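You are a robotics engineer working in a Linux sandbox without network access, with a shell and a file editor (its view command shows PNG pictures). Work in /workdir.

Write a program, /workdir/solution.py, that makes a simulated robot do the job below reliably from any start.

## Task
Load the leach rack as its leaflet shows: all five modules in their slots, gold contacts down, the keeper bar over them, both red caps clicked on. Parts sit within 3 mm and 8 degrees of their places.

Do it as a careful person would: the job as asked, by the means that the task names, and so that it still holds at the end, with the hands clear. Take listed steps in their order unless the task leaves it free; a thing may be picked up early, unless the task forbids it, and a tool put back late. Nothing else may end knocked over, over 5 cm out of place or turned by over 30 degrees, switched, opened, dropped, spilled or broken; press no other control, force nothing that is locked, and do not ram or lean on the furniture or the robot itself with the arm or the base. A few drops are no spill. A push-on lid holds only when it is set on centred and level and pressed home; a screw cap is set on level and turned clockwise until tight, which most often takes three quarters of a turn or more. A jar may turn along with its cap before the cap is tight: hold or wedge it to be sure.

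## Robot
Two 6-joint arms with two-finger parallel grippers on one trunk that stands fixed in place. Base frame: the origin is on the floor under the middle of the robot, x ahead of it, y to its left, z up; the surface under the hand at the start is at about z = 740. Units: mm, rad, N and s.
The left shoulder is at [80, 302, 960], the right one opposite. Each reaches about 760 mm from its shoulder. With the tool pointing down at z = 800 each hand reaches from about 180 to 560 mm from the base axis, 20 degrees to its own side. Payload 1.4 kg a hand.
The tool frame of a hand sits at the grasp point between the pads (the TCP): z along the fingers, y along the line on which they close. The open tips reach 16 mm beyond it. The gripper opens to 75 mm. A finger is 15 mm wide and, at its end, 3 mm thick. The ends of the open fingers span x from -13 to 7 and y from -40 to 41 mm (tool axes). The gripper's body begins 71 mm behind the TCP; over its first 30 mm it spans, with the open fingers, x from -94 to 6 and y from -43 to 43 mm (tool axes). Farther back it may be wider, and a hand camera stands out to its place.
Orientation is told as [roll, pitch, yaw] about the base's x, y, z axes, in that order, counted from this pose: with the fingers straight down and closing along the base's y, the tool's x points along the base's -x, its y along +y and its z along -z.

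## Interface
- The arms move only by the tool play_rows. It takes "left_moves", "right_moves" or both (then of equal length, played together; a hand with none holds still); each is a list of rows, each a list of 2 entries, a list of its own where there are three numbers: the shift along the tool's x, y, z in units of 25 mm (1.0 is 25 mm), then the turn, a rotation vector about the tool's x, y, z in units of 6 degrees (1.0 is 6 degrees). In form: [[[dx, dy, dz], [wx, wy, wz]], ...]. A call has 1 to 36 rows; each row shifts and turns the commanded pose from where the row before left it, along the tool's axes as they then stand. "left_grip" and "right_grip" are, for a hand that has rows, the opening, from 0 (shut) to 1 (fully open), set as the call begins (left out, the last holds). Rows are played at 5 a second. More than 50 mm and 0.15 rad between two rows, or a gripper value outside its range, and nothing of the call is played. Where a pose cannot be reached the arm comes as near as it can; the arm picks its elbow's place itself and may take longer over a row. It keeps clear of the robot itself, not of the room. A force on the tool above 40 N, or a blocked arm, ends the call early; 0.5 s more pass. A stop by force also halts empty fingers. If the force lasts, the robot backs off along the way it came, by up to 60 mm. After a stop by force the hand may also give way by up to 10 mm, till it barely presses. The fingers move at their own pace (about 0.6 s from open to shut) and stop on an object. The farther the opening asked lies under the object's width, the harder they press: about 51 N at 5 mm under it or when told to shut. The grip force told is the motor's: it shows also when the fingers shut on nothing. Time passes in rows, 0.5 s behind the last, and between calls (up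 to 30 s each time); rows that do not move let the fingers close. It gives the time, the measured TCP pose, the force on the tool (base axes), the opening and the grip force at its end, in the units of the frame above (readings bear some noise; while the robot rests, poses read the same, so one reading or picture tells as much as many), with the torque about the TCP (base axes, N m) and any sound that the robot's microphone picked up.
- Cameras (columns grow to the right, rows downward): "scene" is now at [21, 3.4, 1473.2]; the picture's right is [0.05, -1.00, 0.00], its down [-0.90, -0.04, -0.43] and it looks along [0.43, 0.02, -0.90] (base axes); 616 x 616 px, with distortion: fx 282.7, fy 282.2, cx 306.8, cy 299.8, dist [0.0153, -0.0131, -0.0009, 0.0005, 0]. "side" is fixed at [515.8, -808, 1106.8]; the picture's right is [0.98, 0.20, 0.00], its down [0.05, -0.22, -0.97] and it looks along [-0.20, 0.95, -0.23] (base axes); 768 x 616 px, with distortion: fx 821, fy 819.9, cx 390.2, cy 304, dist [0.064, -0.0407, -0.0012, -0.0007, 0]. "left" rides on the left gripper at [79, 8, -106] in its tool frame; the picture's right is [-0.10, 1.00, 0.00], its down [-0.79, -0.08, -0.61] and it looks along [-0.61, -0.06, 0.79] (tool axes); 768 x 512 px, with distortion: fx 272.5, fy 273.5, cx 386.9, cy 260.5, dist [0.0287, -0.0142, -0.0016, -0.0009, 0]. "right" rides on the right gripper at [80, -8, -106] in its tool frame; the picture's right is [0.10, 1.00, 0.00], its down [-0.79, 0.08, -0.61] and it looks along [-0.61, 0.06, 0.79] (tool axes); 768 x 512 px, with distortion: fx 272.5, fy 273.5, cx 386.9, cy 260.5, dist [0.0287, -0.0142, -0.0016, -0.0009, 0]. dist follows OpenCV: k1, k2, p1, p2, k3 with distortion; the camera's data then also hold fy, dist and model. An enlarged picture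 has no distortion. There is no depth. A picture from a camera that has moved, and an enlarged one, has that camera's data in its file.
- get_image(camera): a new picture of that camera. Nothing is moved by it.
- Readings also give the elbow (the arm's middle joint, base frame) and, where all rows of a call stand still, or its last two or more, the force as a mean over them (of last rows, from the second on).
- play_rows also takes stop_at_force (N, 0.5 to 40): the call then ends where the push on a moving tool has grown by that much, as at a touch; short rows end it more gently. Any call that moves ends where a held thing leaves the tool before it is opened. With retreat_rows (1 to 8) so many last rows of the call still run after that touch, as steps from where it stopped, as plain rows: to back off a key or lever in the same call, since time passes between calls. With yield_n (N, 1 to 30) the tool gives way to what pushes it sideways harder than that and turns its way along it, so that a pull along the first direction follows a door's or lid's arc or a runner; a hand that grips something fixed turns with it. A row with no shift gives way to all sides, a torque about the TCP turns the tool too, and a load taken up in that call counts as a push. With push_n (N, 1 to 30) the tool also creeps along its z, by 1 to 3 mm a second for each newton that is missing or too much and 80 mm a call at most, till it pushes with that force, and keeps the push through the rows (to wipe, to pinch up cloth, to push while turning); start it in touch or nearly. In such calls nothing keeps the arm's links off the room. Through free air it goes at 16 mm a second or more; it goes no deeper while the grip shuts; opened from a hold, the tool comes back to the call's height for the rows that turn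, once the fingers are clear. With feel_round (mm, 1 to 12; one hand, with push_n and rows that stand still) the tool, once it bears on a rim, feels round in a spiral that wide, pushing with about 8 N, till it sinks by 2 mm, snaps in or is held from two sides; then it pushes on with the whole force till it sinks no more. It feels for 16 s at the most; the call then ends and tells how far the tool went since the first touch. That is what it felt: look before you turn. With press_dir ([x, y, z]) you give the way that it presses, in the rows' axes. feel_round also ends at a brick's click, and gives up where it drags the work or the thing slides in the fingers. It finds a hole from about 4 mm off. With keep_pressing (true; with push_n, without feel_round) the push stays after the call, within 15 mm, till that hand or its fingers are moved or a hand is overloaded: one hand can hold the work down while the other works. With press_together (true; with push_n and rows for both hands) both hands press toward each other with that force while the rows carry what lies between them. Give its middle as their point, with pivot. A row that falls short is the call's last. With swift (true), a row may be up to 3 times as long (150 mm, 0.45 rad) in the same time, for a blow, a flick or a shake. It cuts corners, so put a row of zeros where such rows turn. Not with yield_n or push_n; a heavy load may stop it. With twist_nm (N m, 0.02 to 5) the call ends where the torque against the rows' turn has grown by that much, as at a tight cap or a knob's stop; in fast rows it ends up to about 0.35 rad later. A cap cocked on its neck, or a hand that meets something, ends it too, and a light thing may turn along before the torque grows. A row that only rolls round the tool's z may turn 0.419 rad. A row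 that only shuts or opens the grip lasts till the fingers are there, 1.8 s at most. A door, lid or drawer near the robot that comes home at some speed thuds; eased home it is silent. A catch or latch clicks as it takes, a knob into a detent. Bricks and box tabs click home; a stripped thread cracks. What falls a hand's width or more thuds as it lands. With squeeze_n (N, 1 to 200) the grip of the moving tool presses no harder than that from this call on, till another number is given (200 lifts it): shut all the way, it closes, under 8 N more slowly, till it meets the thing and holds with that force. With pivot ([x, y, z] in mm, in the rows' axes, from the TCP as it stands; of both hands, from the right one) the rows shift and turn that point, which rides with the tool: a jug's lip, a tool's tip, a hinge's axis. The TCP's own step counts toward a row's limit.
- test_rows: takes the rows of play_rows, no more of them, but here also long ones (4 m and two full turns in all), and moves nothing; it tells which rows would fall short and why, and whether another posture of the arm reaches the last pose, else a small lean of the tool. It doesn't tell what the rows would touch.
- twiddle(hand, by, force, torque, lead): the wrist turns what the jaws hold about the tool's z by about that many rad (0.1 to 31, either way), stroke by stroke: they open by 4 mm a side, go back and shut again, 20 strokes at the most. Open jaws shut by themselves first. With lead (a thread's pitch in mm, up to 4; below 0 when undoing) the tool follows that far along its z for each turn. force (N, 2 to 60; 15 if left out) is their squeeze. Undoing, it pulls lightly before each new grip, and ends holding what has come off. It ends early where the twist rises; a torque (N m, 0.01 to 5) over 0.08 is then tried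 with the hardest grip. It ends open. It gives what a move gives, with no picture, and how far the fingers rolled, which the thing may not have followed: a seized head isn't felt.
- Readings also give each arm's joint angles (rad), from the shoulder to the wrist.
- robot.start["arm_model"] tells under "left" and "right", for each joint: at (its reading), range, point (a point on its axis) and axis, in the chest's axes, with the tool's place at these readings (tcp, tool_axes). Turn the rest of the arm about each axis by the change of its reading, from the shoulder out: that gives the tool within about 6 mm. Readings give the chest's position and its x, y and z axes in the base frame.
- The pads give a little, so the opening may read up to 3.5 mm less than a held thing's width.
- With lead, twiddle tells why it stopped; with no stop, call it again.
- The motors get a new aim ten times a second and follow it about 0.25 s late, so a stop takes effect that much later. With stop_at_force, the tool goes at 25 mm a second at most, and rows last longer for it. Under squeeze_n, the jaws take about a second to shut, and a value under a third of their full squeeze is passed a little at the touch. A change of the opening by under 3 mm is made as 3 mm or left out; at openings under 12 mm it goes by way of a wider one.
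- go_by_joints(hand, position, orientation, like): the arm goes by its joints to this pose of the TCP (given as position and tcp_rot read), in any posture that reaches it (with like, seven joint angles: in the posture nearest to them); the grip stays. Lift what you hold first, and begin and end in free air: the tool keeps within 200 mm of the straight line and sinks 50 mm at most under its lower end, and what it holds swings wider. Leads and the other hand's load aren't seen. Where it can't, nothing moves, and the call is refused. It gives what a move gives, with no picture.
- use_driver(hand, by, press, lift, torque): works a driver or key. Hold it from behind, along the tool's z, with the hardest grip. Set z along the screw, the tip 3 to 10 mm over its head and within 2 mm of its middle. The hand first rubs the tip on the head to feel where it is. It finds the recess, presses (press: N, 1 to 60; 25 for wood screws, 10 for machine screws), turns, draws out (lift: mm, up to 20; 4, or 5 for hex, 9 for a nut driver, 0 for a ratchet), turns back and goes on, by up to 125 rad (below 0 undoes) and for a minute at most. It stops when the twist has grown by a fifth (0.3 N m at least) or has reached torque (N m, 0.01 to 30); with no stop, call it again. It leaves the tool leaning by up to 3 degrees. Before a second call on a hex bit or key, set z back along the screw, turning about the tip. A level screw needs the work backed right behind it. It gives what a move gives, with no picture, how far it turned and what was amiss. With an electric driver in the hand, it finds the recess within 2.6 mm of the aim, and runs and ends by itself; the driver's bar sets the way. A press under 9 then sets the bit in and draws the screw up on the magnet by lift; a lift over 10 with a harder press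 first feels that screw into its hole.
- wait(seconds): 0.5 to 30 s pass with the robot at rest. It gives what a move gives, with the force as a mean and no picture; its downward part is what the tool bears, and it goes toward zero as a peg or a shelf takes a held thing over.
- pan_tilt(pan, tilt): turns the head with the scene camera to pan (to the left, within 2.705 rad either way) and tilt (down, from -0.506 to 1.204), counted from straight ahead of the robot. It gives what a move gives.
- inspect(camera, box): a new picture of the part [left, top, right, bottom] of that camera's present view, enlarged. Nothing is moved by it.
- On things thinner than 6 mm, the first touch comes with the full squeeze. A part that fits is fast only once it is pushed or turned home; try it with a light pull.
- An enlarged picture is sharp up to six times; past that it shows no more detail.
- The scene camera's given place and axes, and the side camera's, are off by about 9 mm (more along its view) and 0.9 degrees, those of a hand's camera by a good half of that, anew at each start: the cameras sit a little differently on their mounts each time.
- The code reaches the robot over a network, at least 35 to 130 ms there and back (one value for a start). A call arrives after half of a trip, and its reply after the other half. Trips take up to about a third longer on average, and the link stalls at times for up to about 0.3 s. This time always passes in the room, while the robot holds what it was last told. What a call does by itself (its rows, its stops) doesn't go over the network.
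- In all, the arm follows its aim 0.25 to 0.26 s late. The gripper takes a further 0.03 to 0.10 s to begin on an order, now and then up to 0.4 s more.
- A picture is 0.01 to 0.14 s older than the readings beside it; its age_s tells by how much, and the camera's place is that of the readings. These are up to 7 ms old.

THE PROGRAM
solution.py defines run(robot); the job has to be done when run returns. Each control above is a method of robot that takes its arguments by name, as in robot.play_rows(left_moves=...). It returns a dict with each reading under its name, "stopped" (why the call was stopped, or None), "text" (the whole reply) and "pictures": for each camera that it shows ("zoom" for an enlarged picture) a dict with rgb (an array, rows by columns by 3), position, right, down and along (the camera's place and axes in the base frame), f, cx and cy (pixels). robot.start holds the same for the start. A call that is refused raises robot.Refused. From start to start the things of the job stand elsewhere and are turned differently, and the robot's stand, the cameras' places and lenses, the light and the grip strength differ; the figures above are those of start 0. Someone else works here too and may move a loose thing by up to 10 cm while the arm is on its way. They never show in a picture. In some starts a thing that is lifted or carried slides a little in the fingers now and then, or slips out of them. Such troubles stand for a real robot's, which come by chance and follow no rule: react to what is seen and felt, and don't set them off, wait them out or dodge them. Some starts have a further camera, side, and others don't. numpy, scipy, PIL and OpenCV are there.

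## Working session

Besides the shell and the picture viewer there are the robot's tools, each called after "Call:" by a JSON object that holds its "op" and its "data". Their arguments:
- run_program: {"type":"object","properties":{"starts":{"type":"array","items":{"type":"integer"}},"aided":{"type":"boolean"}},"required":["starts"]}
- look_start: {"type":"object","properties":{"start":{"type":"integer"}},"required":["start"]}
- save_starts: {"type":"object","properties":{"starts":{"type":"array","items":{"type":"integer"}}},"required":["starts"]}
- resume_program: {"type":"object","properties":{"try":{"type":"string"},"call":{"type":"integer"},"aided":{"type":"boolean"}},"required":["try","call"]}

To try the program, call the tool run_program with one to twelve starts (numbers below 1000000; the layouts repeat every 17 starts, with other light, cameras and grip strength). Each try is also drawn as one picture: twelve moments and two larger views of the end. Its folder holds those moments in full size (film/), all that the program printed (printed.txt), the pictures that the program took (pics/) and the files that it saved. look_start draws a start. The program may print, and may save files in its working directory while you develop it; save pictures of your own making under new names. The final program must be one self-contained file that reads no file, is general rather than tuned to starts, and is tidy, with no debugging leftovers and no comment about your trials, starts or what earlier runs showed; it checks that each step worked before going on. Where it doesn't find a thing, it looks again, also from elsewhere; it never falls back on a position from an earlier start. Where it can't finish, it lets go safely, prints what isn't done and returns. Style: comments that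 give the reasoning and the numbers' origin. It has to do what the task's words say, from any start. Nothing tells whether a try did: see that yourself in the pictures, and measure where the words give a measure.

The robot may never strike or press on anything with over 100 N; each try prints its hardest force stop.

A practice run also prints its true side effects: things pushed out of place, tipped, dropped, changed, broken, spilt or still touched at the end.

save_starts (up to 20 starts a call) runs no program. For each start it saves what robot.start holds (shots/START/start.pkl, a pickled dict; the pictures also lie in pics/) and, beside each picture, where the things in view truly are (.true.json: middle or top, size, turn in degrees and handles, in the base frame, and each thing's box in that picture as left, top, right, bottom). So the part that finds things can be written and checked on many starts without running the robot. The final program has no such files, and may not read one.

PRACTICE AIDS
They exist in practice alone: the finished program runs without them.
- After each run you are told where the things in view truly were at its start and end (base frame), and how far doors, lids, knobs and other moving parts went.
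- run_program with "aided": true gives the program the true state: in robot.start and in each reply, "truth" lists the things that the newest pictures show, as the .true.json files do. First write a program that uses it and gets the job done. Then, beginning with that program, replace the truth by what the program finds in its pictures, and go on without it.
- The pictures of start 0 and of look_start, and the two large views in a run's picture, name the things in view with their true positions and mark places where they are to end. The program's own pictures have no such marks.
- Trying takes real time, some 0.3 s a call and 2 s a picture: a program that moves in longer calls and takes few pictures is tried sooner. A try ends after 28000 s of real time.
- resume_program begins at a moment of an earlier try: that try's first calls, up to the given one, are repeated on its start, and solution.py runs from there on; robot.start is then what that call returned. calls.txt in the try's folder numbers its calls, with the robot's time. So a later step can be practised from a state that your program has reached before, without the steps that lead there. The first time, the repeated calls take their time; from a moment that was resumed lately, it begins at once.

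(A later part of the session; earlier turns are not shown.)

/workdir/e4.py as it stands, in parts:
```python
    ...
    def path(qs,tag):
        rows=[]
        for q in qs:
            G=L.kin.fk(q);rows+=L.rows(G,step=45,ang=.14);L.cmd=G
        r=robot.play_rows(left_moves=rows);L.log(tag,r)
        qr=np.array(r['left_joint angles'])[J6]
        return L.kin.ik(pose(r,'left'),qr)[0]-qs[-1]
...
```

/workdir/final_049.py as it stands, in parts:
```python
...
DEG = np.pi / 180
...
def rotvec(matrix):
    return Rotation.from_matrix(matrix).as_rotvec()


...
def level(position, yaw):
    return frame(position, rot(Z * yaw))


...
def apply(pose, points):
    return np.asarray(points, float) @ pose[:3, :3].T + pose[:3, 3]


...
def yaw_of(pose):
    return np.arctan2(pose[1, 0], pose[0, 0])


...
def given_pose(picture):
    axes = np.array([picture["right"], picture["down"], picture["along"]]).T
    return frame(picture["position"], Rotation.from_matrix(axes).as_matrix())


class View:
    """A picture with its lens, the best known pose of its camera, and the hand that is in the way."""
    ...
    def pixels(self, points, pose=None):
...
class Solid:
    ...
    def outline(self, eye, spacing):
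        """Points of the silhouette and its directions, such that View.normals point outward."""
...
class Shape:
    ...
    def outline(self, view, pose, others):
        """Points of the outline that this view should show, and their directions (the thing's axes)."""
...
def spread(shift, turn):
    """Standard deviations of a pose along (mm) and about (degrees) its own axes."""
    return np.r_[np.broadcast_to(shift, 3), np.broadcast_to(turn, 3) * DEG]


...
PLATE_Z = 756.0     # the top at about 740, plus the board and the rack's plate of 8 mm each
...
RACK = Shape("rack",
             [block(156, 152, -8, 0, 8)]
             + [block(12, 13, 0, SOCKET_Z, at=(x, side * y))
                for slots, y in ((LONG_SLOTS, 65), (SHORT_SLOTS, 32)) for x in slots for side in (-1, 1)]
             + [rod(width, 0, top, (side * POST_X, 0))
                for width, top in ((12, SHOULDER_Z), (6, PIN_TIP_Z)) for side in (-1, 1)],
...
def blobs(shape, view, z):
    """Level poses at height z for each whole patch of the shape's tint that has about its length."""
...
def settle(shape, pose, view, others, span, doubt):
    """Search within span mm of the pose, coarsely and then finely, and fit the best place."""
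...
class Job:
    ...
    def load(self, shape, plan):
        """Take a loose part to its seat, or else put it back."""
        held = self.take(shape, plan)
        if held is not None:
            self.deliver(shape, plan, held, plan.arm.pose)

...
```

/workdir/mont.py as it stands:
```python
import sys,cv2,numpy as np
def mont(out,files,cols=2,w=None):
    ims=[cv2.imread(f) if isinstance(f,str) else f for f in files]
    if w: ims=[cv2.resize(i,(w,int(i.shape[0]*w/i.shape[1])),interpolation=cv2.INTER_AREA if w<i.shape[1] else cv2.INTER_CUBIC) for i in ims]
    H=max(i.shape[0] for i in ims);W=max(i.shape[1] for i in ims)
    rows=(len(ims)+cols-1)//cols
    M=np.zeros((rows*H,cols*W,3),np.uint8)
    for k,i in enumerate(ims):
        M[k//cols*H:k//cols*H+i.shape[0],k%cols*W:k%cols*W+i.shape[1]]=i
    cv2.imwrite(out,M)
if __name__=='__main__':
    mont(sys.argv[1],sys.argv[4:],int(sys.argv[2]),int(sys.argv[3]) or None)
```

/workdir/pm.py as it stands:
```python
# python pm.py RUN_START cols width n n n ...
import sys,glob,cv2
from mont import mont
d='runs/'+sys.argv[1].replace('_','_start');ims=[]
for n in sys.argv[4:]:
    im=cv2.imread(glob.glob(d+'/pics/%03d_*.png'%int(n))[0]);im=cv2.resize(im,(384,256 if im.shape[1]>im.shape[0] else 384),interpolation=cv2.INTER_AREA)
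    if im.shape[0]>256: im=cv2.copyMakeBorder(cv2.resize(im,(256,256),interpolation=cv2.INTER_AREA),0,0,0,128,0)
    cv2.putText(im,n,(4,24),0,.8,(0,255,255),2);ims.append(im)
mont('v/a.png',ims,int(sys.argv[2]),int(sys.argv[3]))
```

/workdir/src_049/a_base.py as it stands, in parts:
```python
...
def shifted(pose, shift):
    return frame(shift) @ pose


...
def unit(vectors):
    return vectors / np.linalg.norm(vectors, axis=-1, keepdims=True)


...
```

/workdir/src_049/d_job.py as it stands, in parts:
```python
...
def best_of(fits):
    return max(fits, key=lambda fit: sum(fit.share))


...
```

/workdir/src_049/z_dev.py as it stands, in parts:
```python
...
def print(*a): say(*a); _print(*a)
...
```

Call:
{"op": "run_program", "data": {"starts": [3001,3002,3003,3004,3005,3006,3007,3008,3009,3010,3012,3017]}}

```text
start 3001: the program ran to its end; ended at 373 s after 221 calls; force stops 0; side effects: none; picture: runs/052_start3001/film.png
truly, at the start (base frame, mm): scrap module middle [440.0, 155.0, 764.0], turned 0.0 degrees; laptop scrap module middle [480.0, -110.0, 763.0], turned 0.0 degrees; scrap module middle [440.0, 200.0, 764.0], turned 0.0 degrees; laptop scrap module middle [480.0, -155.0, 763.0], turned 0.0 degrees; scrap module middle [440.0, 245.0, 764.0], turned 0.0 degrees; keeper bar middle [470.0, -212.0, 762.0], turned -90.0 degrees; post cap middle [346.0, 58.0, 757.0], turned 60.0 degrees; post cap middle [359.0, 8.0, 756.0], turned -62.0 degrees; folded scrub top middle [459.0, -424.0, 769.0], turned -89.0 degrees; folded scrub top middle [476.0, -419.0, 749.0], turned -91.0 degrees; rack kit board middle [440.0, 20.0, 749.0], turned -90.0 degrees; blue scrub top middle [470.0, 485.0, 758.0], its own corners (two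 of the hem, then the upper outer ends) [[387.0, 681.0, 742.0], [254.0, 330.0, 741.0], [563.0, 264.0, 741.0], [531.0, 763.0, 747.0]], the middle of its top edge [585.0, 486.0, 752.0], 38% lying open; leach rack middle [470.0, 20.0, 776.0], turned -90.0 degrees
truly, at the end (base frame, mm): scrap module middle [514.0, 21.0, 772.0], turned -90.0 degrees; laptop scrap module middle [492.0, 20.0, 772.0], turned 90.0 degrees; scrap module middle [470.0, 20.0, 772.0], turned -90.0 degrees; laptop scrap module middle [448.0, 20.0, 772.0], turned 90.0 degrees; scrap module middle [426.0, 21.0, 772.0], turned -90.0 degrees; keeper bar middle [471.0, 20.0, 802.0], turned -90.0 degrees; post cap middle [402.0, 20.0, 804.0], turned 28.0 degrees; post cap middle [538.0, 20.0, 804.0], turned -92.0 degrees; folded scrub top middle [459.0, -424.0, 769.0], turned -89.0 degrees; blue scrub top middle [470.0, 485.0, 758.0], its own corners (two of the hem, then the upper outer ends) [[387.0, 681.0, 742.0], [254.0, 330.0, 741.0], [562.0, 264.0, 740.0], [531.0, 763.0, 747.0]], the middle of its top edge [585.0, 486.0, 752.0], 38% lying open; folded scrub top middle [476.0, -419.0, 749.0], turned -91.0 degrees
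The rack is loaded: five modules, the keeper bar and both caps.

start 3002: the program ran to its end; ended at 1223 s after 888 calls; force stops 0; side effects: none; picture: runs/052_start3002/film.png
truly, at the start (base frame, mm): scrap module middle [440.0, 105.0, 764.0], turned 0.0 degrees; laptop scrap module middle [480.0, -160.0, 763.0], turned 0.0 degrees; scrap module middle [440.0, 150.0, 764.0], turned 0.0 degrees; laptop scrap module middle [480.0, -205.0, 763.0], turned 0.0 degrees; scrap module middle [440.0, 195.0, 764.0], turned 0.0 degrees; keeper bar middle [492.0, -263.0, 762.0], turned 99.0 degrees; post cap middle [354.0, -85.0, 756.0], turned -126.0 degrees; post cap middle [362.0, -148.0, 756.0], turned -117.0 degrees; rack kit board middle [440.0, -30.0, 749.0], turned -90.0 degrees; leach rack middle [470.0, -30.0, 776.0], turned -90.0 degrees; blue scrub top middle [470.0, 435.0, 758.0], its own corners (two of the hem, then the upper outer ends) [[387.0, 631.0, 742.0], [254.0, 280.0, 741.0], [563.0, 214.0, 741.0], [531.0, 713.0, 747.0]], the middle of its top edge [585.0, 435.0, 752.0], 38% lying open; leach rack leaflet middle [698.0, 7.0, 873.0], turned -92.0 degrees
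truly, at the end (base frame, mm): scrap module middle [517.0, -29.0, 772.0], turned -90.0 degrees; laptop scrap module middle [495.0, -28.0, 772.0], turned 90.0 degrees; scrap module middle [473.0, -28.0, 772.0], turned -90.0 degrees; laptop scrap module middle [452.0, -28.0, 772.0], turned 90.0 degrees; scrap module middle [429.0, -28.0, 772.0], turned -90.0 degrees; keeper bar middle [473.0, -28.0, 802.0], turned 90.0 degrees; post cap middle [541.0, -28.0, 804.0], turned 162.0 degrees; post cap middle [360.0, -149.0, 756.0], turned -113.0 degrees; folded scrub top middle [459.0, -474.0, 769.0], turned -89.0 degrees; blue scrub top middle [471.0, 435.0, 758.0], its own corners (two of the hem, then the upper outer ends) [[387.0, 631.0, 742.0], [254.0, 280.0, 741.0], [561.0, 213.0, 740.0], [531.0, 713.0, 747.0]], the middle of its top edge [585.0, 435.0, 752.0], 38% lying open; folded scrub top middle [476.0, -469.0, 749.0], turned -91.0 degrees
Trying again: the rack is not to be seen.
Trying again: the rack is not to be seen.
Trying again: the rack is not to be seen.
Trying again: the fingers missed the short module.
Trying again: no short module is to be seen.
Trying again: the fingers missed the short module.
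Trying again: the short module is not where it was.
Trying again: no keeper bar is to be seen.
Trying again: the fingers missed the short module.
Trying again: the short module is not where it was.
Trying again: no keeper bar is to be seen.
Trying again: the right arm does not reach [536. -22. 859.].
Trying again: the cap does not go into its place.
Not finished: the cap does not go into its place. Not in place: 2 x cap

start 3003: the program ran to its end; ended at 387 s after 225 calls; force stops 0; side effects: none; picture: runs/052_start3003/film.png
truly, at the start (base frame, mm): scrap module middle [490.0, 105.0, 764.0], turned 0.0 degrees; laptop scrap module middle [530.0, -160.0, 763.0], turned 0.0 degrees; scrap module middle [490.0, 150.0, 764.0], turned 0.0 degrees; laptop scrap module middle [530.0, -205.0, 763.0], turned 0.0 degrees; scrap module middle [490.0, 195.0, 764.0], turned 0.0 degrees; keeper bar middle [356.0, -128.0, 762.0], turned 15.0 degrees; post cap middle [457.0, -200.0, 756.0], turned 125.0 degrees; post cap middle [340.0, -261.0, 748.0], turned -123.0 degrees; folded scrub top middle [509.0, -474.0, 769.0], turned -89.0 degrees; rack kit board middle [490.0, -30.0, 749.0], turned -90.0 degrees; folded scrub top middle [526.0, -469.0, 749.0], turned -91.0 degrees; leach rack middle [520.0, -30.0, 776.0], turned -90.0 degrees; blue scrub top middle [520.0, 435.0, 758.0], its own corners (two of the hem, then the upper outer ends) [[437.0, 631.0, 742.0], [304.0, 280.0, 741.0], [612.0, 214.0, 741.0], [581.0, 713.0, 747.0]], the middle of its top edge [635.0, 436.0, 752.0], 38% lying open
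truly, at the end (base frame, mm): scrap module middle [532.0, -32.0, 772.0], turned 90.0 degrees; laptop scrap module middle [466.0, -33.0, 772.0], turned 90.0 degrees; scrap module middle [488.0, -33.0, 772.0], turned -90.0 degrees; laptop scrap module middle [510.0, -33.0, 772.0], turned 90.0 degrees; scrap module middle [443.0, -32.0, 772.0], turned -90.0 degrees; keeper bar middle [487.0, -33.0, 802.0], turned -90.0 degrees; post cap middle [555.0, -32.0, 804.0], turned 42.0 degrees; post cap middle [419.0, -32.0, 804.0], turned -98.0 degrees; folded scrub top middle [509.0, -474.0, 769.0], turned -89.0 degrees; blue scrub top middle [520.0, 435.0, 758.0], its own corners (two of the hem, then the upper outer ends) [[437.0, 631.0, 742.0], [304.0, 280.0, 741.0], [613.0, 214.0, 740.0], [581.0, 713.0, 747.0]], the middle of its top edge [635.0, 436.0, 752.0], 38% lying open; folded scrub top middle [526.0, -469.0, 749.0], turned -91.0 degrees
The rack is loaded: five modules, the keeper bar and both caps.

start 3004: the program ran to its end; ended at 372 s after 216 calls; force stops 0; side effects: none; picture: runs/052_start3004/film.png
truly, at the start (base frame, mm): scrap module middle [440.0, 205.0, 764.0], turned 0.0 degrees; laptop scrap module middle [480.0, -60.0, 763.0], turned 0.0 degrees; scrap module middle [440.0, 250.0, 764.0], turned 0.0 degrees; laptop scrap module middle [480.0, -105.0, 763.0], turned 0.0 degrees; scrap module middle [440.0, 295.0, 764.0], turned 0.0 degrees; keeper bar middle [306.0, -59.0, 762.0], turned 175.0 degrees; post cap middle [558.0, -102.0, 756.0], turned 65.0 degrees; post cap middle [525.0, -153.0, 756.0], turned 80.0 degrees; folded scrub top middle [459.0, -374.0, 769.0], turned -89.0 degrees; folded scrub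 top middle [476.0, -369.0, 749.0], turned -91.0 degrees; rack kit board middle [440.0, 70.0, 749.0], turned -90.0 degrees; leach rack middle [470.0, 70.0, 776.0], turned -90.0 degrees; blue scrub top middle [470.0, 535.0, 758.0], its own corners (two of the hem, then the upper outer ends) [[387.0, 731.0, 742.0], [254.0, 380.0, 741.0], [562.0, 314.0, 741.0], [531.0, 813.0, 747.0]], the middle of its top edge [585.0, 536.0, 752.0], 38% lying open
truly, at the end (base frame, mm): scrap module middle [514.0, 69.0, 772.0], turned -90.0 degrees; laptop scrap module middle [492.0, 70.0, 772.0], turned -90.0 degrees; scrap module middle [470.0, 70.0, 772.0], turned -90.0 degrees; laptop scrap module middle [449.0, 70.0, 772.0], turned 90.0 degrees; scrap module middle [427.0, 70.0, 772.0], turned -90.0 degrees; keeper bar middle [471.0, 70.0, 802.0], turned -90.0 degrees; post cap middle [538.0, 70.0, 804.0], turned 69.0 degrees; post cap middle [402.0, 70.0, 804.0], turned 87.0 degrees; folded scrub top middle [459.0, -374.0, 769.0], turned -89.0 degrees; folded scrub top middle [476.0, -369.0, 749.0], turned -91.0 degrees; blue scrub top middle [470.0, 535.0, 758.0], its own corners (two of the hem, then the upper outer ends) [[387.0, 731.0, 742.0], [254.0, 380.0, 741.0], [562.0, 314.0, 740.0], [531.0, 813.0, 747.0]], the middle of its top edge [585.0, 536.0, 752.0], 38% lying open
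Trying again: the left arm was stopped: stopped in row 5 (left hand): the held thing left the tool; the commanded pose is now the measured one.
The rack is loaded: five modules, the keeper bar and both caps.

start 3005: the program ran to its end; ended at 370 s after 230 calls; force stops 0; side effects: none; picture: runs/052_start3005/film.png
truly, at the start (base frame, mm): scrap module middle [390.0, 105.0, 764.0], turned 0.0 degrees; laptop scrap module middle [430.0, -160.0, 763.0], turned 0.0 degrees; scrap module middle [390.0, 150.0, 764.0], turned 0.0 degrees; laptop scrap module middle [430.0, -205.0, 763.0], turned 0.0 degrees; scrap module middle [390.0, 195.0, 764.0], turned 0.0 degrees; keeper bar middle [420.0, -262.0, 762.0], turned -90.0 degrees; post cap middle [286.0, -151.0, 756.0], turned -66.0 degrees; post cap middle [237.0, -111.0, 748.0], turned 97.0 degrees; folded scrub top middle [409.0, -474.0, 769.0], turned -89.0 degrees; folded scrub top middle [426.0, -469.0, 749.0], turned -91.0 degrees; rack kit board middle [390.0, -30.0, 749.0], turned -90.0 degrees; leach rack middle [420.0, -30.0, 776.0], turned -90.0 degrees; blue scrub top middle [420.0, 435.0, 758.0], its own corners (two of the hem, then the upper outer ends) [[337.0, 631.0, 742.0], [204.0, 280.0, 741.0], [513.0, 214.0, 741.0], [481.0, 713.0, 747.0]], the middle of its top edge [535.0, 436.0, 752.0], 38% lying open; leach rack leaflet middle [661.0, -12.0, 873.0], turned -89.0 degrees
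truly, at the end (base frame, mm): scrap module middle [465.0, -30.0, 771.0], turned 90.0 degrees; laptop scrap module middle [442.0, -30.0, 771.0], turned 90.0 degrees; scrap module middle [421.0, -31.0, 771.0], turned -90.0 degrees; laptop scrap module middle [399.0, -30.0, 771.0], turned 90.0 degrees; scrap module middle [377.0, -30.0, 771.0], turned -90.0 degrees; keeper bar middle [421.0, -30.0, 801.0], turned -90.0 degrees; post cap middle [488.0, -30.0, 804.0], turned -135.0 degrees; post cap middle [352.0, -30.0, 804.0], turned 111.0 degrees; folded scrub top middle [409.0, -474.0, 769.0], turned -89.0 degrees; folded scrub top middle [426.0, -469.0, 749.0], turned -91.0 degrees; blue scrub top middle [420.0, 435.0, 758.0], its own corners (two of the hem, then the upper outer ends) [[337.0, 631.0, 742.0], [204.0, 280.0, 741.0], [511.0, 214.0, 740.0], [481.0, 713.0, 747.0]], the middle of its top edge [535.0, 436.0, 752.0], 38% lying open
The rack is loaded: five modules, the keeper bar and both caps.

start 3006: the program ran to its end; ended at 363 s after 213 calls; force stops 0; side effects: none; picture: runs/052_start3006/film.png
truly, at the start (base frame, mm): scrap module middle [440.0, 5.0, 764.0], turned 0.0 degrees; laptop scrap module middle [480.0, -260.0, 763.0], turned 0.0 degrees; scrap module middle [440.0, 50.0, 764.0], turned 0.0 degrees; laptop scrap module middle [480.0, -305.0, 763.0], turned 0.0 degrees; scrap module middle [440.0, 95.0, 764.0], turned 0.0 degrees; keeper bar middle [470.0, -362.0, 762.0], turned -90.0 degrees; post cap middle [329.0, 43.0, 757.0], turned -137.0 degrees; post cap middle [551.0, -309.0, 756.0], turned -28.0 degrees; rack kit board middle [440.0, -130.0, 749.0], turned -90.0 degrees; blue scrub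 top middle [470.0, 335.0, 758.0], its own corners (two of the hem, then the upper outer ends) [[387.0, 531.0, 742.0], [254.0, 180.0, 741.0], [563.0, 114.0, 741.0], [531.0, 613.0, 747.0]], the middle of its top edge [585.0, 336.0, 752.0], 38% lying open; leach rack middle [470.0, -130.0, 776.0], turned -90.0 degrees
truly, at the end (base frame, mm): scrap module middle [514.0, -131.0, 772.0], turned 90.0 degrees; laptop scrap module middle [448.0, -131.0, 772.0], turned 90.0 degrees; scrap module middle [470.0, -130.0, 772.0], turned 90.0 degrees; laptop scrap module middle [492.0, -130.0, 772.0], turned 90.0 degrees; scrap module middle [426.0, -130.0, 772.0], turned 90.0 degrees; keeper bar middle [470.0, -130.0, 802.0], turned -90.0 degrees; post cap middle [538.0, -130.0, 804.0], turned 157.0 degrees; post cap middle [402.0, -130.0, 804.0], turned 7.0 degrees; folded scrub top middle [459.0, -574.0, 769.0], turned -89.0 degrees; blue scrub top middle [470.0, 335.0, 758.0], its own corners (two of the hem, then the upper outer ends) [[387.0, 531.0, 742.0], [254.0, 180.0, 741.0], [562.0, 114.0, 740.0], [531.0, 613.0, 747.0]], the middle of its top edge [585.0, 336.0, 752.0], 38% lying open; folded scrub top middle [476.0, -569.0, 749.0], turned -91.0 degrees; rack kit board middle [440.0, -130.0, 750.0], turned -90.0 degrees; leach rack middle [470.0, -130.0, 777.0], turned -90.0 degrees
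The rack is loaded: five modules, the keeper bar and both caps.

start 3007: the program ran to its end; ended at 365 s after 229 calls; force stops 0; side effects: none; picture: runs/052_start3007/film.png
truly, at the start (base frame, mm): scrap module middle [440.0, 205.0, 764.0], turned 0.0 degrees; laptop scrap module middle [480.0, -60.0, 763.0], turned 0.0 degrees; scrap module middle [440.0, 250.0, 764.0], turned 0.0 degrees; laptop scrap module middle [480.0, -105.0, 763.0], turned 0.0 degrees; scrap module middle [440.0, 295.0, 764.0], turned 0.0 degrees; keeper bar middle [470.0, -162.0, 762.0], turned -90.0 degrees; post cap middle [412.0, -41.0, 756.0], turned -77.0 degrees; post cap middle [350.0, 1.0, 756.0], turned -84.0 degrees; folded scrub top middle [459.0, -374.0, 769.0], turned -89.0 degrees; folded scrub top middle [476.0, -369.0, 749.0], turned -91.0 degrees; rack kit board middle [440.0, 70.0, 749.0], turned -90.0 degrees; leach rack middle [470.0, 70.0, 776.0], turned -90.0 degrees; blue scrub top middle [470.0, 535.0, 758.0], its own corners (two of the hem, then the upper outer ends) [[387.0, 731.0, 742.0], [254.0, 380.0, 741.0], [563.0, 314.0, 741.0], [531.0, 813.0, 747.0]], the middle of its top edge [585.0, 535.0, 752.0], 38% lying open
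truly, at the end (base frame, mm): scrap module middle [514.0, 70.0, 771.0], turned -90.0 degrees; laptop scrap module middle [492.0, 70.0, 771.0], turned -90.0 degrees; scrap module middle [470.0, 70.0, 771.0], turned -90.0 degrees; laptop scrap module middle [448.0, 71.0, 771.0], turned 90.0 degrees; scrap module middle [426.0, 71.0, 771.0], turned -90.0 degrees; keeper bar middle [470.0, 70.0, 801.0], turned -90.0 degrees; post cap middle [402.0, 70.0, 804.0], turned -72.0 degrees; post cap middle [538.0, 70.0, 804.0], turned -137.0 degrees; folded scrub top middle [459.0, -374.0, 769.0], turned -89.0 degrees; blue scrub top middle [470.0, 535.0, 758.0], its own corners (two of the hem, then the upper outer ends) [[387.0, 731.0, 742.0], [254.0, 380.0, 741.0], [562.0, 313.0, 740.0], [531.0, 813.0, 747.0]], the middle of its top edge [585.0, 535.0, 752.0], 38% lying open; folded scrub top middle [476.0, -369.0, 749.0], turned -91.0 degrees; rack kit board middle [440.0, 70.0, 749.0], turned -90.0 degrees
The rack is loaded: five modules, the keeper bar and both caps.

start 3008: the program ran to its end; ended at 369 s after 222 calls; force stops 0; side effects: none; picture: runs/052_start3008/film.png
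truly, at the start (base frame, mm): scrap module middle [390.0, 155.0, 764.0], turned 0.0 degrees; laptop scrap module middle [430.0, -110.0, 763.0], turned 0.0 degrees; scrap module middle [390.0, 200.0, 764.0], turned 0.0 degrees; laptop scrap module middle [430.0, -155.0, 763.0], turned 0.0 degrees; scrap module middle [390.0, 245.0, 764.0], turned 0.0 degrees; keeper bar middle [420.0, -212.0, 762.0], turned -90.0 degrees; post cap middle [292.0, 11.0, 756.0], turned -36.0 degrees; post cap middle [408.0, -79.0, 756.0], turned 70.0 degrees; rack kit board middle [390.0, 20.0, 749.0], turned -90.0 degrees; leach rack middle [420.0, 20.0, 776.0], turned -90.0 degrees; blue scrub top middle [420.0, 485.0, 758.0], its own corners (two of the hem, then the upper outer ends) [[337.0, 681.0, 742.0], [204.0, 330.0, 741.0], [513.0, 264.0, 741.0], [481.0, 763.0, 747.0]], the middle of its top edge [535.0, 486.0, 752.0], 38% lying open; leach rack leaflet middle [661.0, 16.0, 873.0], turned -90.0 degrees
truly, at the end (base frame, mm): scrap module middle [464.0, 19.0, 771.0], turned -90.0 degrees; laptop scrap module middle [399.0, 20.0, 771.0], turned 90.0 degrees; scrap module middle [420.0, 19.0, 771.0], turned -90.0 degrees; laptop scrap module middle [442.0, 20.0, 771.0], turned 90.0 degrees; scrap module middle [376.0, 20.0, 771.0], turned -90.0 degrees; keeper bar middle [420.0, 19.0, 801.0], turned -90.0 degrees; post cap middle [488.0, 20.0, 804.0], turned 52.0 degrees; post cap middle [352.0, 20.0, 804.0], turned 74.0 degrees; folded scrub top middle [409.0, -424.0, 769.0], turned -89.0 degrees; blue scrub top middle [420.0, 485.0, 758.0], its own corners (two of the hem, then the upper outer ends) [[337.0, 681.0, 742.0], [204.0, 330.0, 741.0], [512.0, 264.0, 740.0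], [481.0, 763.0, 747.0]], the middle of its top edge [535.0, 486.0, 752.0], 38% lying open; folded scrub top middle [426.0, -419.0, 749.0], turned -91.0 degrees; green scrub top middle [667.0, 505.0, 757.0], its own corners (two of the hem, then the upper outer ends) [[889.0, 312.0, 742.0], [825.0, 689.0, 742.0], [561.0, 778.0, 747.0], [575.0, 301.0, 744.0]], the middle of its top edge [552.0, 515.0, 742.0], 37% lying open
The rack is loaded: five modules, the keeper bar and both caps.

start 3009: the program ran to its end; ended at 339 s after 207 calls; force stops 0; side effects: none; picture: runs/052_start3009/film.png
truly, at the start (base frame, mm): scrap module middle [390.0, 205.0, 764.0], turned 0.0 degrees; laptop scrap module middle [430.0, -60.0, 763.0], turned 0.0 degrees; scrap module middle [390.0, 250.0, 764.0], turned 0.0 degrees; laptop scrap module middle [430.0, -105.0, 763.0], turned 0.0 degrees; scrap module middle [390.0, 295.0, 764.0], turned 0.0 degrees; keeper bar middle [275.0, -80.0, 762.0], turned -7.0 degrees; post cap middle [358.0, -68.0, 756.0], turned 126.0 degrees; post cap middle [308.0, 134.0, 757.0], turned 171.0 degrees; rack kit board middle [390.0, 70.0, 749.0], turned -90.0 degrees; leach rack middle [420.0, 70.0, 776.0], turned -90.0 degrees; blue scrub top middle [420.0, 535.0, 758.0], its own corners (two of the hem, then the upper outer ends) [[337.0, 731.0, 742.0], [204.0, 380.0, 741.0], [513.0, 314.0, 741.0], [481.0, 813.0, 747.0]], the middle of its top edge [535.0, 535.0, 752.0], 38% lying open; leach rack leaflet middle [676.0, 70.0, 873.0], turned -80.0 degrees
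truly, at the end (base frame, mm): scrap module middle [464.0, 70.0, 771.0], turned -90.0 degrees; laptop scrap module middle [442.0, 70.0, 771.0], turned -90.0 degrees; scrap module middle [420.0, 70.0, 771.0], turned -90.0 degrees; laptop scrap module middle [398.0, 70.0, 771.0], turned 90.0 degrees; scrap module middle [376.0, 69.0, 771.0], turned -90.0 degrees; keeper bar middle [419.0, 70.0, 801.0], turned 90.0 degrees; post cap middle [488.0, 70.0, 804.0], turned 160.0 degrees; post cap middle [352.0, 70.0, 804.0], turned -114.0 degrees; blue scrub top middle [420.0, 535.0, 758.0], its own corners (two of the hem, then the upper outer ends) [[337.0, 731.0, 742.0], [204.0, 380.0, 741.0], [512.0, 314.0, 740.0], [481.0, 813.0, 747.0]], the middle of its top edge [535.0, 535.0, 752.0], 38% lying open; folded scrub top middle [409.0, -374.0, 769.0], turned -89.0 degrees; folded scrub top middle [426.0, -369.0, 749.0], turned -91.0 degrees; rack kit board middle [390.0, 70.0, 749.0], turned -90.0 degrees; leach rack middle [420.0, 70.0, 776.0], turned -90.0 degrees; green scrub top middle [667.0, 554.0, 757.0], its own corners (two of the hem, then the upper outer ends) [[889.0, 362.0, 742.0], [825.0, 738.0, 742.0], [562.0, 827.0, 747.0], [575.0, 350.0, 744.0]], the middle of its top edge [552.0, 564.0, 742.0], 37% lying open
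The rack is loaded: five modules, the keeper bar and both caps.

start 3010: the program ran to its end; ended at 539 s after 281 calls; force stops 0; side effects: none; picture: runs/052_start3010/film.png
truly, at the start (base frame, mm): scrap module middle [490.0, 55.0, 764.0], turned 0.0 degrees; laptop scrap module middle [530.0, -210.0, 763.0], turned 0.0 degrees; scrap module middle [490.0, 100.0, 764.0], turned 0.0 degrees; laptop scrap module middle [530.0, -255.0, 763.0], turned 0.0 degrees; scrap module middle [490.0, 145.0, 764.0], turned 0.0 degrees; keeper bar middle [343.0, -215.0, 760.0], turned 23.0 degrees; post cap middle [643.0, -287.0, 748.0], turned -87.0 degrees; post cap middle [445.0, -289.0, 756.0], turned -164.0 degrees; folded scrub top middle [509.0, -524.0, 769.0], turned -89.0 degrees; folded scrub top middle [526.0, -519.0, 749.0], turned -91.0 degrees; rack kit board middle [490.0, -80.0, 749.0], turned -90.0 degrees; leach rack middle [520.0, -80.0, 776.0], turned -90.0 degrees
truly, at the end (base frame, mm): scrap module middle [565.0, -81.0, 772.0], turned 90.0 degrees; laptop scrap module middle [499.0, -81.0, 772.0], turned 90.0 degrees; scrap module middle [521.0, -80.0, 772.0], turned 90.0 degrees; laptop scrap module middle [543.0, -81.0, 772.0], turned 90.0 degrees; scrap module middle [477.0, -81.0, 772.0], turned -90.0 degrees; keeper bar middle [521.0, -81.0, 802.0], turned -90.0 degrees; post cap middle [453.0, -80.0, 804.0], turned -86.0 degrees; post cap middle [589.0, -81.0, 804.0], turned -102.0 degrees; folded scrub top middle [509.0, -524.0, 769.0], turned -89.0 degrees; folded scrub top middle [526.0, -519.0, 749.0], turned -91.0 degrees; blue scrub top middle [521.0, 385.0, 758.0], its own corners (two of the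 hem, then the upper outer ends) [[437.0, 581.0, 742.0], [304.0, 230.0, 741.0], [612.0, 163.0, 740.0], [581.0, 663.0, 747.0]], the middle of its top edge [635.0, 385.0, 752.0], 38% lying open
The rack is loaded: five modules, the keeper bar and both caps.

start 3012: the program ran to its end; ended at 398 s after 233 calls; force stops 0; side effects: none; picture: runs/052_start3012/film.png
truly, at the start (base frame, mm): scrap module middle [540.0, 155.0, 764.0], turned 0.0 degrees; laptop scrap module middle [580.0, -110.0, 763.0], turned 0.0 degrees; scrap module middle [540.0, 200.0, 764.0], turned 0.0 degrees; laptop scrap module middle [580.0, -155.0, 763.0], turned 0.0 degrees; scrap module middle [540.0, 245.0, 764.0], turned 0.0 degrees; keeper bar middle [462.0, -157.0, 762.0], turned -50.0 degrees; post cap middle [424.0, -73.0, 756.0], turned 140.0 degrees; post cap middle [669.0, -88.0, 756.0], turned -89.0 degrees; folded scrub top middle [559.0, -424.0, 769.0], turned -89.0 degrees; folded scrub top middle [576.0, -419.0, 749.0], turned -91.0 degrees; rack kit board middle [540.0, 20.0, 749.0], turned -90.0 degrees; leach rack middle [570.0, 20.0, 776.0], turned -90.0 degrees; blue scrub top middle [570.0, 485.0, 758.0], its own corners (two of the hem, then the upper outer ends) [[487.0, 681.0, 742.0], [354.0, 330.0, 741.0], [662.0, 264.0, 741.0], [631.0, 763.0, 747.0]], the middle of its top edge [685.0, 486.0, 752.0], 38% lying open
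truly, at the end (base frame, mm): scrap module middle [579.0, 20.0, 771.0], turned -91.0 degrees; laptop scrap module middle [513.0, 23.0, 771.0], turned 89.0 degrees; scrap module middle [491.0, 23.0, 771.0], turned -92.0 degrees; laptop scrap module middle [557.0, 21.0, 771.0], turned 89.0 degrees; scrap module middle [534.0, 21.0, 771.0], turned -91.0 degrees; keeper bar middle [535.0, 21.0, 801.0], turned -91.0 degrees; post cap middle [603.0, 20.0, 804.0], turned 170.0 degrees; post cap middle [467.0, 23.0, 804.0], turned -116.0 degrees; folded scrub top middle [559.0, -424.0, 769.0], turned -89.0 degrees; blue scrub top middle [570.0, 485.0, 758.0], its own corners (two of the hem, then the upper outer ends) [[487.0, 681.0, 742.0], [354.0, 330.0, 741.0], [662.0, 264.0, 740.0], [631.0, 763.0, 747.0]], the middle of its top edge [685.0, 486.0, 752.0], 38% lying open; folded scrub top middle [576.0, -419.0, 749.0], turned -91.0 degrees
The rack is loaded: five modules, the keeper bar and both caps.

start 3017: the program ran to its end; ended at 405 s after 246 calls; force stops 0; side effects: none; picture: runs/052_start3017/film.png
truly, at the start (base frame, mm): scrap module middle [440.0, 205.0, 764.0], turned 0.0 degrees; laptop scrap module middle [480.0, -60.0, 763.0], turned 0.0 degrees; scrap module middle [440.0, 250.0, 764.0], turned 0.0 degrees; laptop scrap module middle [480.0, -105.0, 763.0], turned 0.0 degrees; scrap module middle [440.0, 295.0, 764.0], turned 0.0 degrees; keeper bar middle [303.0, 108.0, 762.0], turned -139.0 degrees; post cap middle [539.0, 208.0, 757.0], turned 136.0 degrees; post cap middle [565.0, -58.0, 756.0], turned 44.0 degrees; folded scrub top middle [459.0, -374.0, 769.0], turned -89.0 degrees; folded scrub top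 middle [476.0, -369.0, 749.0], turned -91.0 degrees; blue scrub top middle [470.0, 535.0, 758.0], its own corners (two of the hem, then the upper outer ends) [[387.0, 731.0, 742.0], [254.0, 380.0, 741.0], [562.0, 314.0, 741.0], [531.0, 813.0, 747.0]], the middle of its top edge [585.0, 536.0, 752.0], 38% lying open; rack kit board middle [440.0, 70.0, 749.0], turned -90.0 degrees; leach rack middle [470.0, 70.0, 776.0], turned -90.0 degrees
truly, at the end (base frame, mm): scrap module middle [514.0, 69.0, 772.0], turned -90.0 degrees; laptop scrap module middle [492.0, 69.0, 772.0], turned -90.0 degrees; scrap module middle [470.0, 70.0, 772.0], turned -90.0 degrees; laptop scrap module middle [448.0, 70.0, 772.0], turned 90.0 degrees; scrap module middle [426.0, 70.0, 772.0], turned -90.0 degrees; keeper bar middle [471.0, 69.0, 802.0], turned 90.0 degrees; post cap middle [538.0, 70.0, 804.0], turned 115.0 degrees; post cap middle [402.0, 70.0, 804.0], turned 141.0 degrees; folded scrub top middle [459.0, -374.0, 769.0], turned -89.0 degrees; blue scrub top middle [470.0, 535.0, 758.0], its own corners (two of the hem, then the upper outer ends) [[387.0, 731.0, 742.0], [254.0, 380.0, 741.0], [562.0, 314.0, 740.0], [531.0, 813.0, 747.0]], the middle of its top edge [585.0, 536.0, 752.0], 38% lying open; folded scrub top middle [476.0, -369.0, 749.0], turned -91.0 degrees
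The rack is loaded: five modules, the keeper bar and both caps.
```

```bash
cd /workdir && ls runs/052_start3002/pics | grep png | head -90 | tr '\n' ' ' | sed 's/_zoom.png//g'; python - <<'EOF'
import cv2,glob,numpy as np
from mont import mont
d='runs/052_start3002/pics/'
fs=sorted(glob.glob(d+'*.png'))
sel=[f for f in fs if int(f.split('/')[-1][:3]) in (5,6,7,8)]
ims=[cv2.imread(f) for f in sel]
for f,i in zip(sel,ims): print(f,i.shape,np.percentile(i.mean(-1),[10,50,75,90,99]))
mont('v/a.png',ims,2,616)
EOF
```

```text
000_left.png 000_right.png 000_scene.png 000_side.png 005_scene.png 006 007 008 009 010 011 012 013 014 015 016 017 018 019 020 021 022 023 025_scene.png 026 027 028 029 030 031 032 033 034 035 036 037 038 039 040 041 042 043 046_scene.png 047 048 049 050 051 052 053 054 055 056 057 058 059 060 061 062 063 064 065 066 067 068 069 070 073_scene.png 074 075 076 077 078 079 082_left.png 084_left.png 087_left.png 089_left.png 092_left.png 095_left.png 100_right.png 102_right.png 105_right.png 107_right.png 111_right.png 114_right.png 117 118 119 120 runs/052_start3002/pics/005_scene.png (616, 616, 3) [ 52.66666667 109.66666667 172.33333333 197.66666667 216.        ]
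runs/052_start3002/pics/006_zoom.png (616, 616, 3) [ 69.33333333 101.33333333 168.         185.         205.66666667]
runs/052_start3002/pics/007_zoom.png (616, 616, 3) [ 77.33333333  98.66666667 163.         172.66666667 243.        ]
runs/052_start3002/pics/008_zoom.png (616, 616, 3) [ 76.          92.33333333 159.         168.66666667 177.66666667]
```

View /workdir/v/a.png

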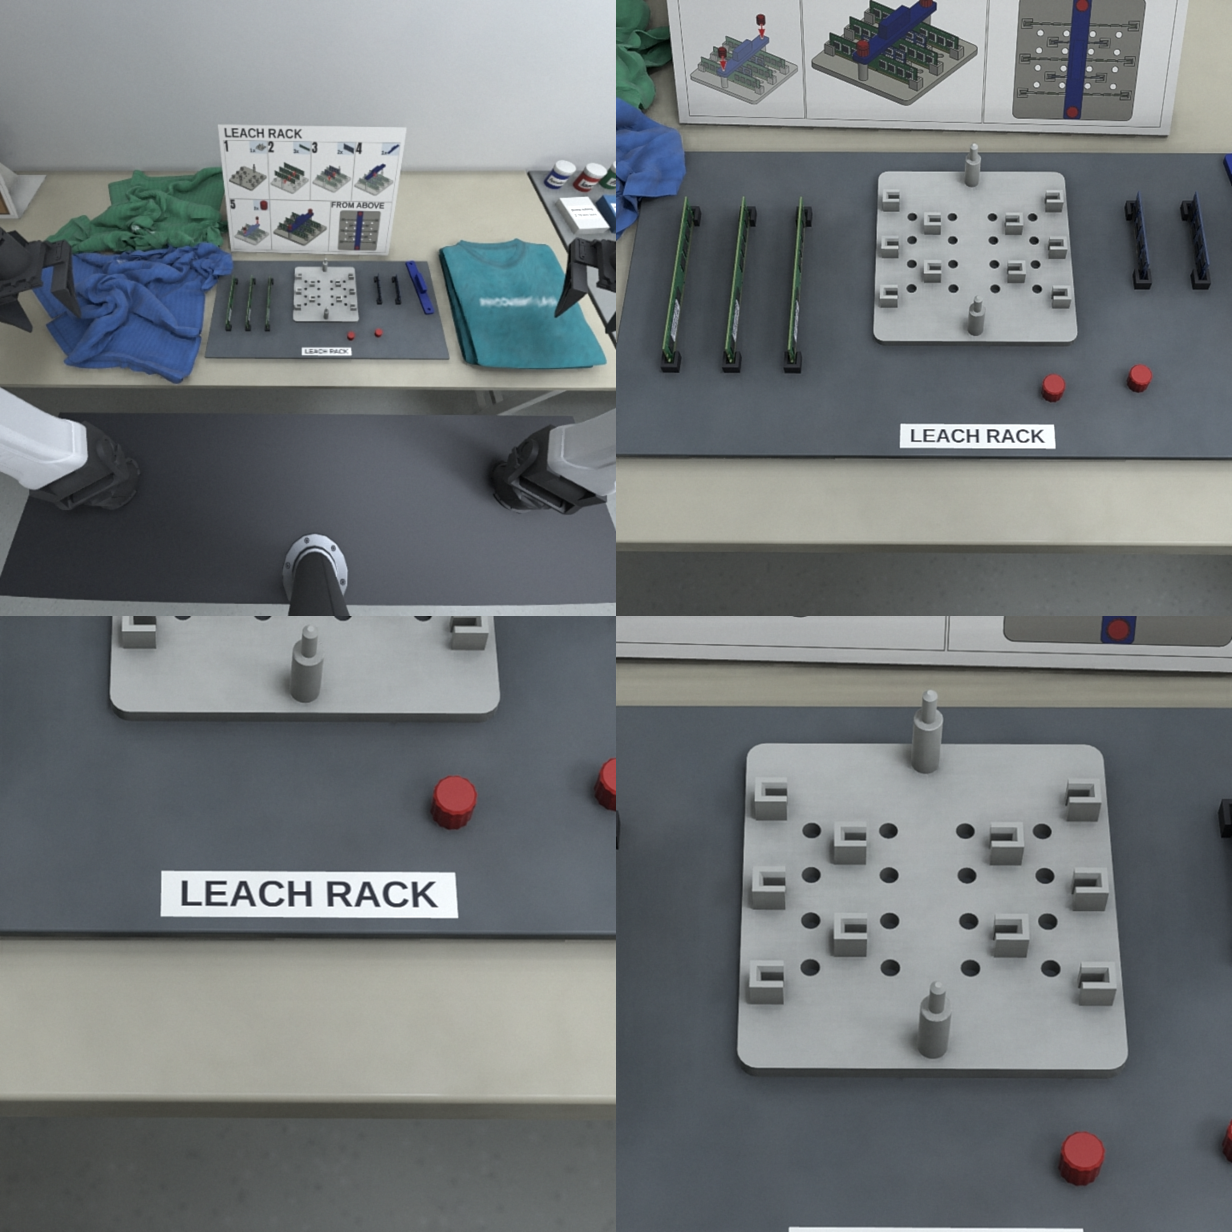

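```bash
cd /workdir && cat runs/052_start3002/pics/008_zoom.json; echo; cat runs/052_start3002/pics/005_scene.json; echo; cat > t50.py <<'EOF'
import json,glob,sys,cv2,numpy as np
from final_049 import *
def pic(run,n):
    f=glob.glob('runs/%s/pics/%03d_*.png'%(run,n))[0]
    p=json.load(open(f[:-4]+'.json'));p['rgb']=cv2.imread(f)[...,::-1];return p
def view(run,n):
    p=pic(run,n);return View(p,given_pose(p))
def draw(v,shape,pose,others=(),col=(0,0,255),im=None):
    im=np.ascontiguousarray(v.rgb[...,::-1].astype(np.uint8)) if im is None else im
    pts,_=shape.outline(v,pose,others)
    for p in v.pixels(apply(pose,pts)): cv2.circle(im,tuple(int(round(x*4)) for x in p),4,col,-1,shift=2)
    return im
if __name__=='__main__':
    run='052_start3002'
    v=view(run,6);c=view(run,8);ims=[]
    for pose in blobs(RACK,v,PLATE_Z):
        print('blob',pose[:3,3].round(1),yaw_of(pose)/DEG)
        if abs(pose[0,3]-470)<60:
            for way in (pose,pose@level([0,0,0],90*DEG)):
                f=settle(RACK,way,c,[],10,spread(15,2))
                print(f.share,f.pose[:3,3].round(1),rotvec(f.pose[:3,:3])/DEG)
                ims.append(draw(c,RACK,f.pose,im=draw(c,RACK,way,col=(0,255,0))))
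    from mont import mont
    mont('v/a.png',ims[:2],2,616)
EOF
python t50.py
```

```text
{"position": [28.9, 1.6, 1480.4], "right": [0.0215, -0.9998, 0.0], "down": [-0.8527, -0.0183, -0.522], "along": [0.5219, 0.0112, -0.8529], "f": 1958.2, "cx": 202.0, "cy": 324.5, "age_s": 0.046}
{"position": [28.9, 1.6, 1480.4], "right": [0.0215, -0.9998, 0.0], "down": [-0.8527, -0.0183, -0.522], "along": [0.5219, 0.0112, -0.8529], "f": 327.2, "cx": 306.8, "cy": 299.8, "fy": 326.6, "dist": [0.0153, -0.0131, -0.0009, 0.0005, 0], "model": "radial", "age_s": 0.044}
blob [324.9 -37.9 756. ] 91.23068284988403
blob [487.6 -35.8 756. ] 1.2306873798370361
[np.float64(0.19122257053291536)] [491.6 -35.5 761.7] [ 0.00856825 -0.0693134   0.91483867]
[np.float64(0.2894736842105263)] [486.4 -33.1 756.2] [ 0.24368805  0.28707523 90.89070678]
```

View /workdir/v/a.png

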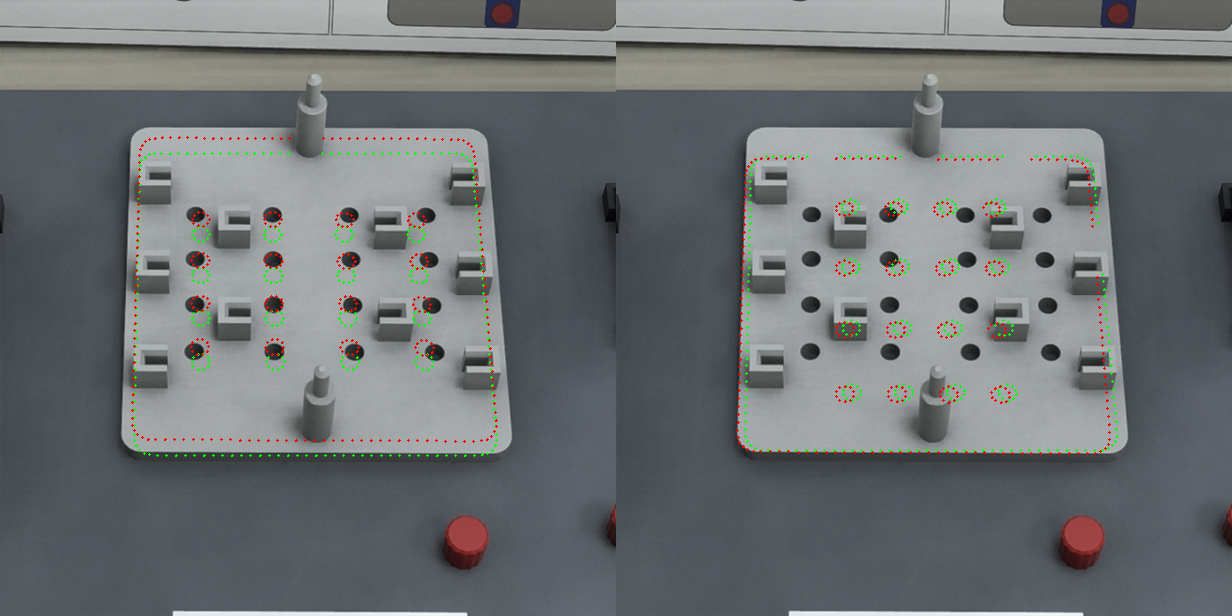

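```bash
cd /workdir && cat > t51.py <<'EOF'
from t50 import *
import os,re,pickle
from multiprocessing import Pool
RK={0:(420,70),1:(520,-80),2:(470,-30),3:(570,20),4:(470,20),5:(520,-80),6:(420,-80),7:(420,-80),8:(470,70),9:(470,20),10:(470,-30),11:(520,-30),12:(470,70),13:(420,-30),14:(470,-130),15:(470,70),16:(420,20)}
def one(run):
    s=int(run.split('start')[1])
    fs=sorted(glob.glob('runs/%s/pics/*.png'%run))
    ns=[int(os.path.basename(f)[:3]) for f in fs]
    sc=[n for n,f in zip(ns,fs) if f.endswith('scene.png') and n>0]
    if not sc: return None
    n0=sc[0]
    try: v=view(run,n0+1)
    except Exception: return None
    true=np.array([*RK[s%17],756.5])
    for k,pose in enumerate(blobs(RACK,v,PLATE_Z)):
        if np.linalg.norm(pose[:3,3]-true)<70:
            try: c=view(run,n0+2+k)
            except Exception: return None
            best=None
            for d in (0,-40,40,-80,80):
                p=shifted(pose,unit(pose[:3,3]-c.eye)*d)
                f=best_of(settle(RACK,way,c,[],10,spread(15,2)) for way in (p,p@level([0,0,0],90*DEG)))
                if best is None or f.share[0]>best.share[0]+0.02: best=f
                if best.share[0]>0.9: break
            e=(best.pose[:3,3]-true)@c.pose[:3,:3]
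            return run,round(best.share[0],2),e.round(1),pic(run,n0)['f'],(n0,n0+2+k)
runs={}
for r in sorted(os.listdir('runs')):
    if int(r[:3])>=25 and os.path.isdir('runs/'+r): runs[r.split('start')[1]]=r
with Pool(os.cpu_count()) as p: res=[r for r in p.map(one,list(runs.values())) if r]
pickle.dump(res,open('scale.pkl','wb'))
ok=[r for r in res if r[1]>0.7]
E=np.array([r[2] for r in ok]);print(len(res),len(ok),E.mean(0),E.std(0))
for r in sorted(ok,key=lambda r:r[2][2])[:6]+sorted(ok,key=lambda r:r[2][2])[-6:]: print(r)
print(np.percentile(E[:,2],[2,16,50,84,98]))
print([r for r in res if r[1]<=0.7])
EOF
nproc; time python t51.py
```

```text
2
212 203 [ 0.10591133  0.23251232 -1.66059113] [ 8.56225907  8.95463812 10.56762057]
('052_start3002', np.float64(1.0), array([  3.8, -19.8, -49. ]), 327.2, (5, 8))
('039_start905', np.float64(1.0), array([  4.6, -13.5, -35.5]), 286.8, (3, 5))
('028_start59', np.float64(1.0), array([ -2.5,  -2.1, -29.3]), 270.2, (4, 6))
('049_start1062', np.float64(1.0), array([  2.2,   0.7, -28.9]), 285.1, (4, 6))
('044_start1038', np.float64(1.0), array([ -0.5,  -3.3, -25.6]), 315.6, (5, 8))
('035_start806', np.float64(1.0), array([  4. ,   0.8, -24.2]), 295.7, (5, 8))
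('033_start614', np.float64(1.0), array([ 3.2,  4.9, 15.6]), 282.0, (3, 5))
('044_start1019', np.float64(1.0), array([-15.5,  15.5,  16. ]), 282.2, (5, 7))
('032_start510', np.float64(1.0), array([ 4. , 11.7, 17.6]), 276.9, (5, 7))
('050_start1067', np.float64(1.0), array([ 4. , -0.4, 18.8]), 293.5, (5, 7))
('030_start302', np.float64(1.0), array([-7.8,  0.5, 19.6]), 315.2, (5, 7))
('045_start2000', np.float64(1.0), array([ 9.6,  3.6, 22.8]), 276.9, (5, 7))
[-25.544 -11.936  -1.2     8.768  15.984]
[('025_start37', np.float64(0.0), array([-7.1,  7.5, -4. ]), 270.9, (5, 7)), ('026_start54', np.float64(0.0), array([ -2.3,  24.6, -14.5]), 304.3, (3, 5)), ('027_start52', np.float64(0.0), array([-9.2,  5.3, -2.7]), 287.6, (5, 7)), ('027_start71', np.float64(0.0), array([-12.8,  18. , -10.5]), 304.4, (3, 5)), ('027_start88', np.float64(0.0), array([ 2.6,  5.2, -2.7]), 296.5, (5, 7)), ('028_start122', np.float64(0.0), array([-1.2, 10.5, -5.6]), 275.7, (3, 5)), ('028_start62', np.float64(0.0), array([12.1, -7. ,  5. ]), 275.9, (3, 5)), ('029_start204', np.float64(0.0), array([12.6,  8.6, -4.6]), 277.9, (4, 7)), ('029_start207', np.float64(0.0), array([ 1.1, -5.9,  4. ]), 276.8, (3, 5))]
real	0m23.628s
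user	0m41.043s
sys	0m4.866s
```

```bash
cd /workdir && python - <<'EOF'
import glob,json,os
fs=sorted(glob.glob('runs/052_start3002/pics/*.json'),key=lambda f:int(os.path.basename(f).split('_')[0]))
out=[]
for f in fs:
    p=json.load(open(f));n=int(os.path.basename(f).split('_')[0])
    if n>=117 and n<520:
        head=p['position'][2]>1400
        out.append(str(n)+('' if head else 'h'))
print(' '.join(out))
EOF
```

```text
117 118 119 120 121 122 125h 127h 129h 134h 135 137h 138 140h 141 144h 145 147h 148 150h 151 154h 155 157h 158 160h 161 164h 165 167h 168 170h 171 177 180h 182h 186h 187 189h 190 192h 193 195h 196 202 205h 207h 211h 212 214h 215 217h 218 220h 221 227 230h 232h 235h 236 239h 240 242h 243 245h 246 253 255h 257h 262h 263 265h 266 268h 269 271h 272 274h 275 277h 278 284 286h 289h 292h 293 295h 296 298h 299 305 307h 309h 313h 314 316h 317 319h 320 326 329h 331h 333h 345 347h 349h 351h 353h 365 367h 369h 372h 383 386h 388h 390h 401 404h 406h 408h 419 422h 424h 426h 428h 430h 432h 436 437 438 439 440 441 442 443 444 445 446 447 448 449 450 451 452 453 456h 458h 460h 462h 465h 467h 470h 472h 474 476h 478h 480h 482h 484h 486h 491 492 493 494 495 496 497 498 499 500 501 502 503 504 505 506 507 508 510h 512h 514h 516h
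```

```bash
cd /workdir && python pm.py 052_3002 6 256 117 118 119 120 122 284 305 307 319 320 326 329 333 345 347 365 367 383 386 401 404 419 422 436
```

```text
(no output)
```

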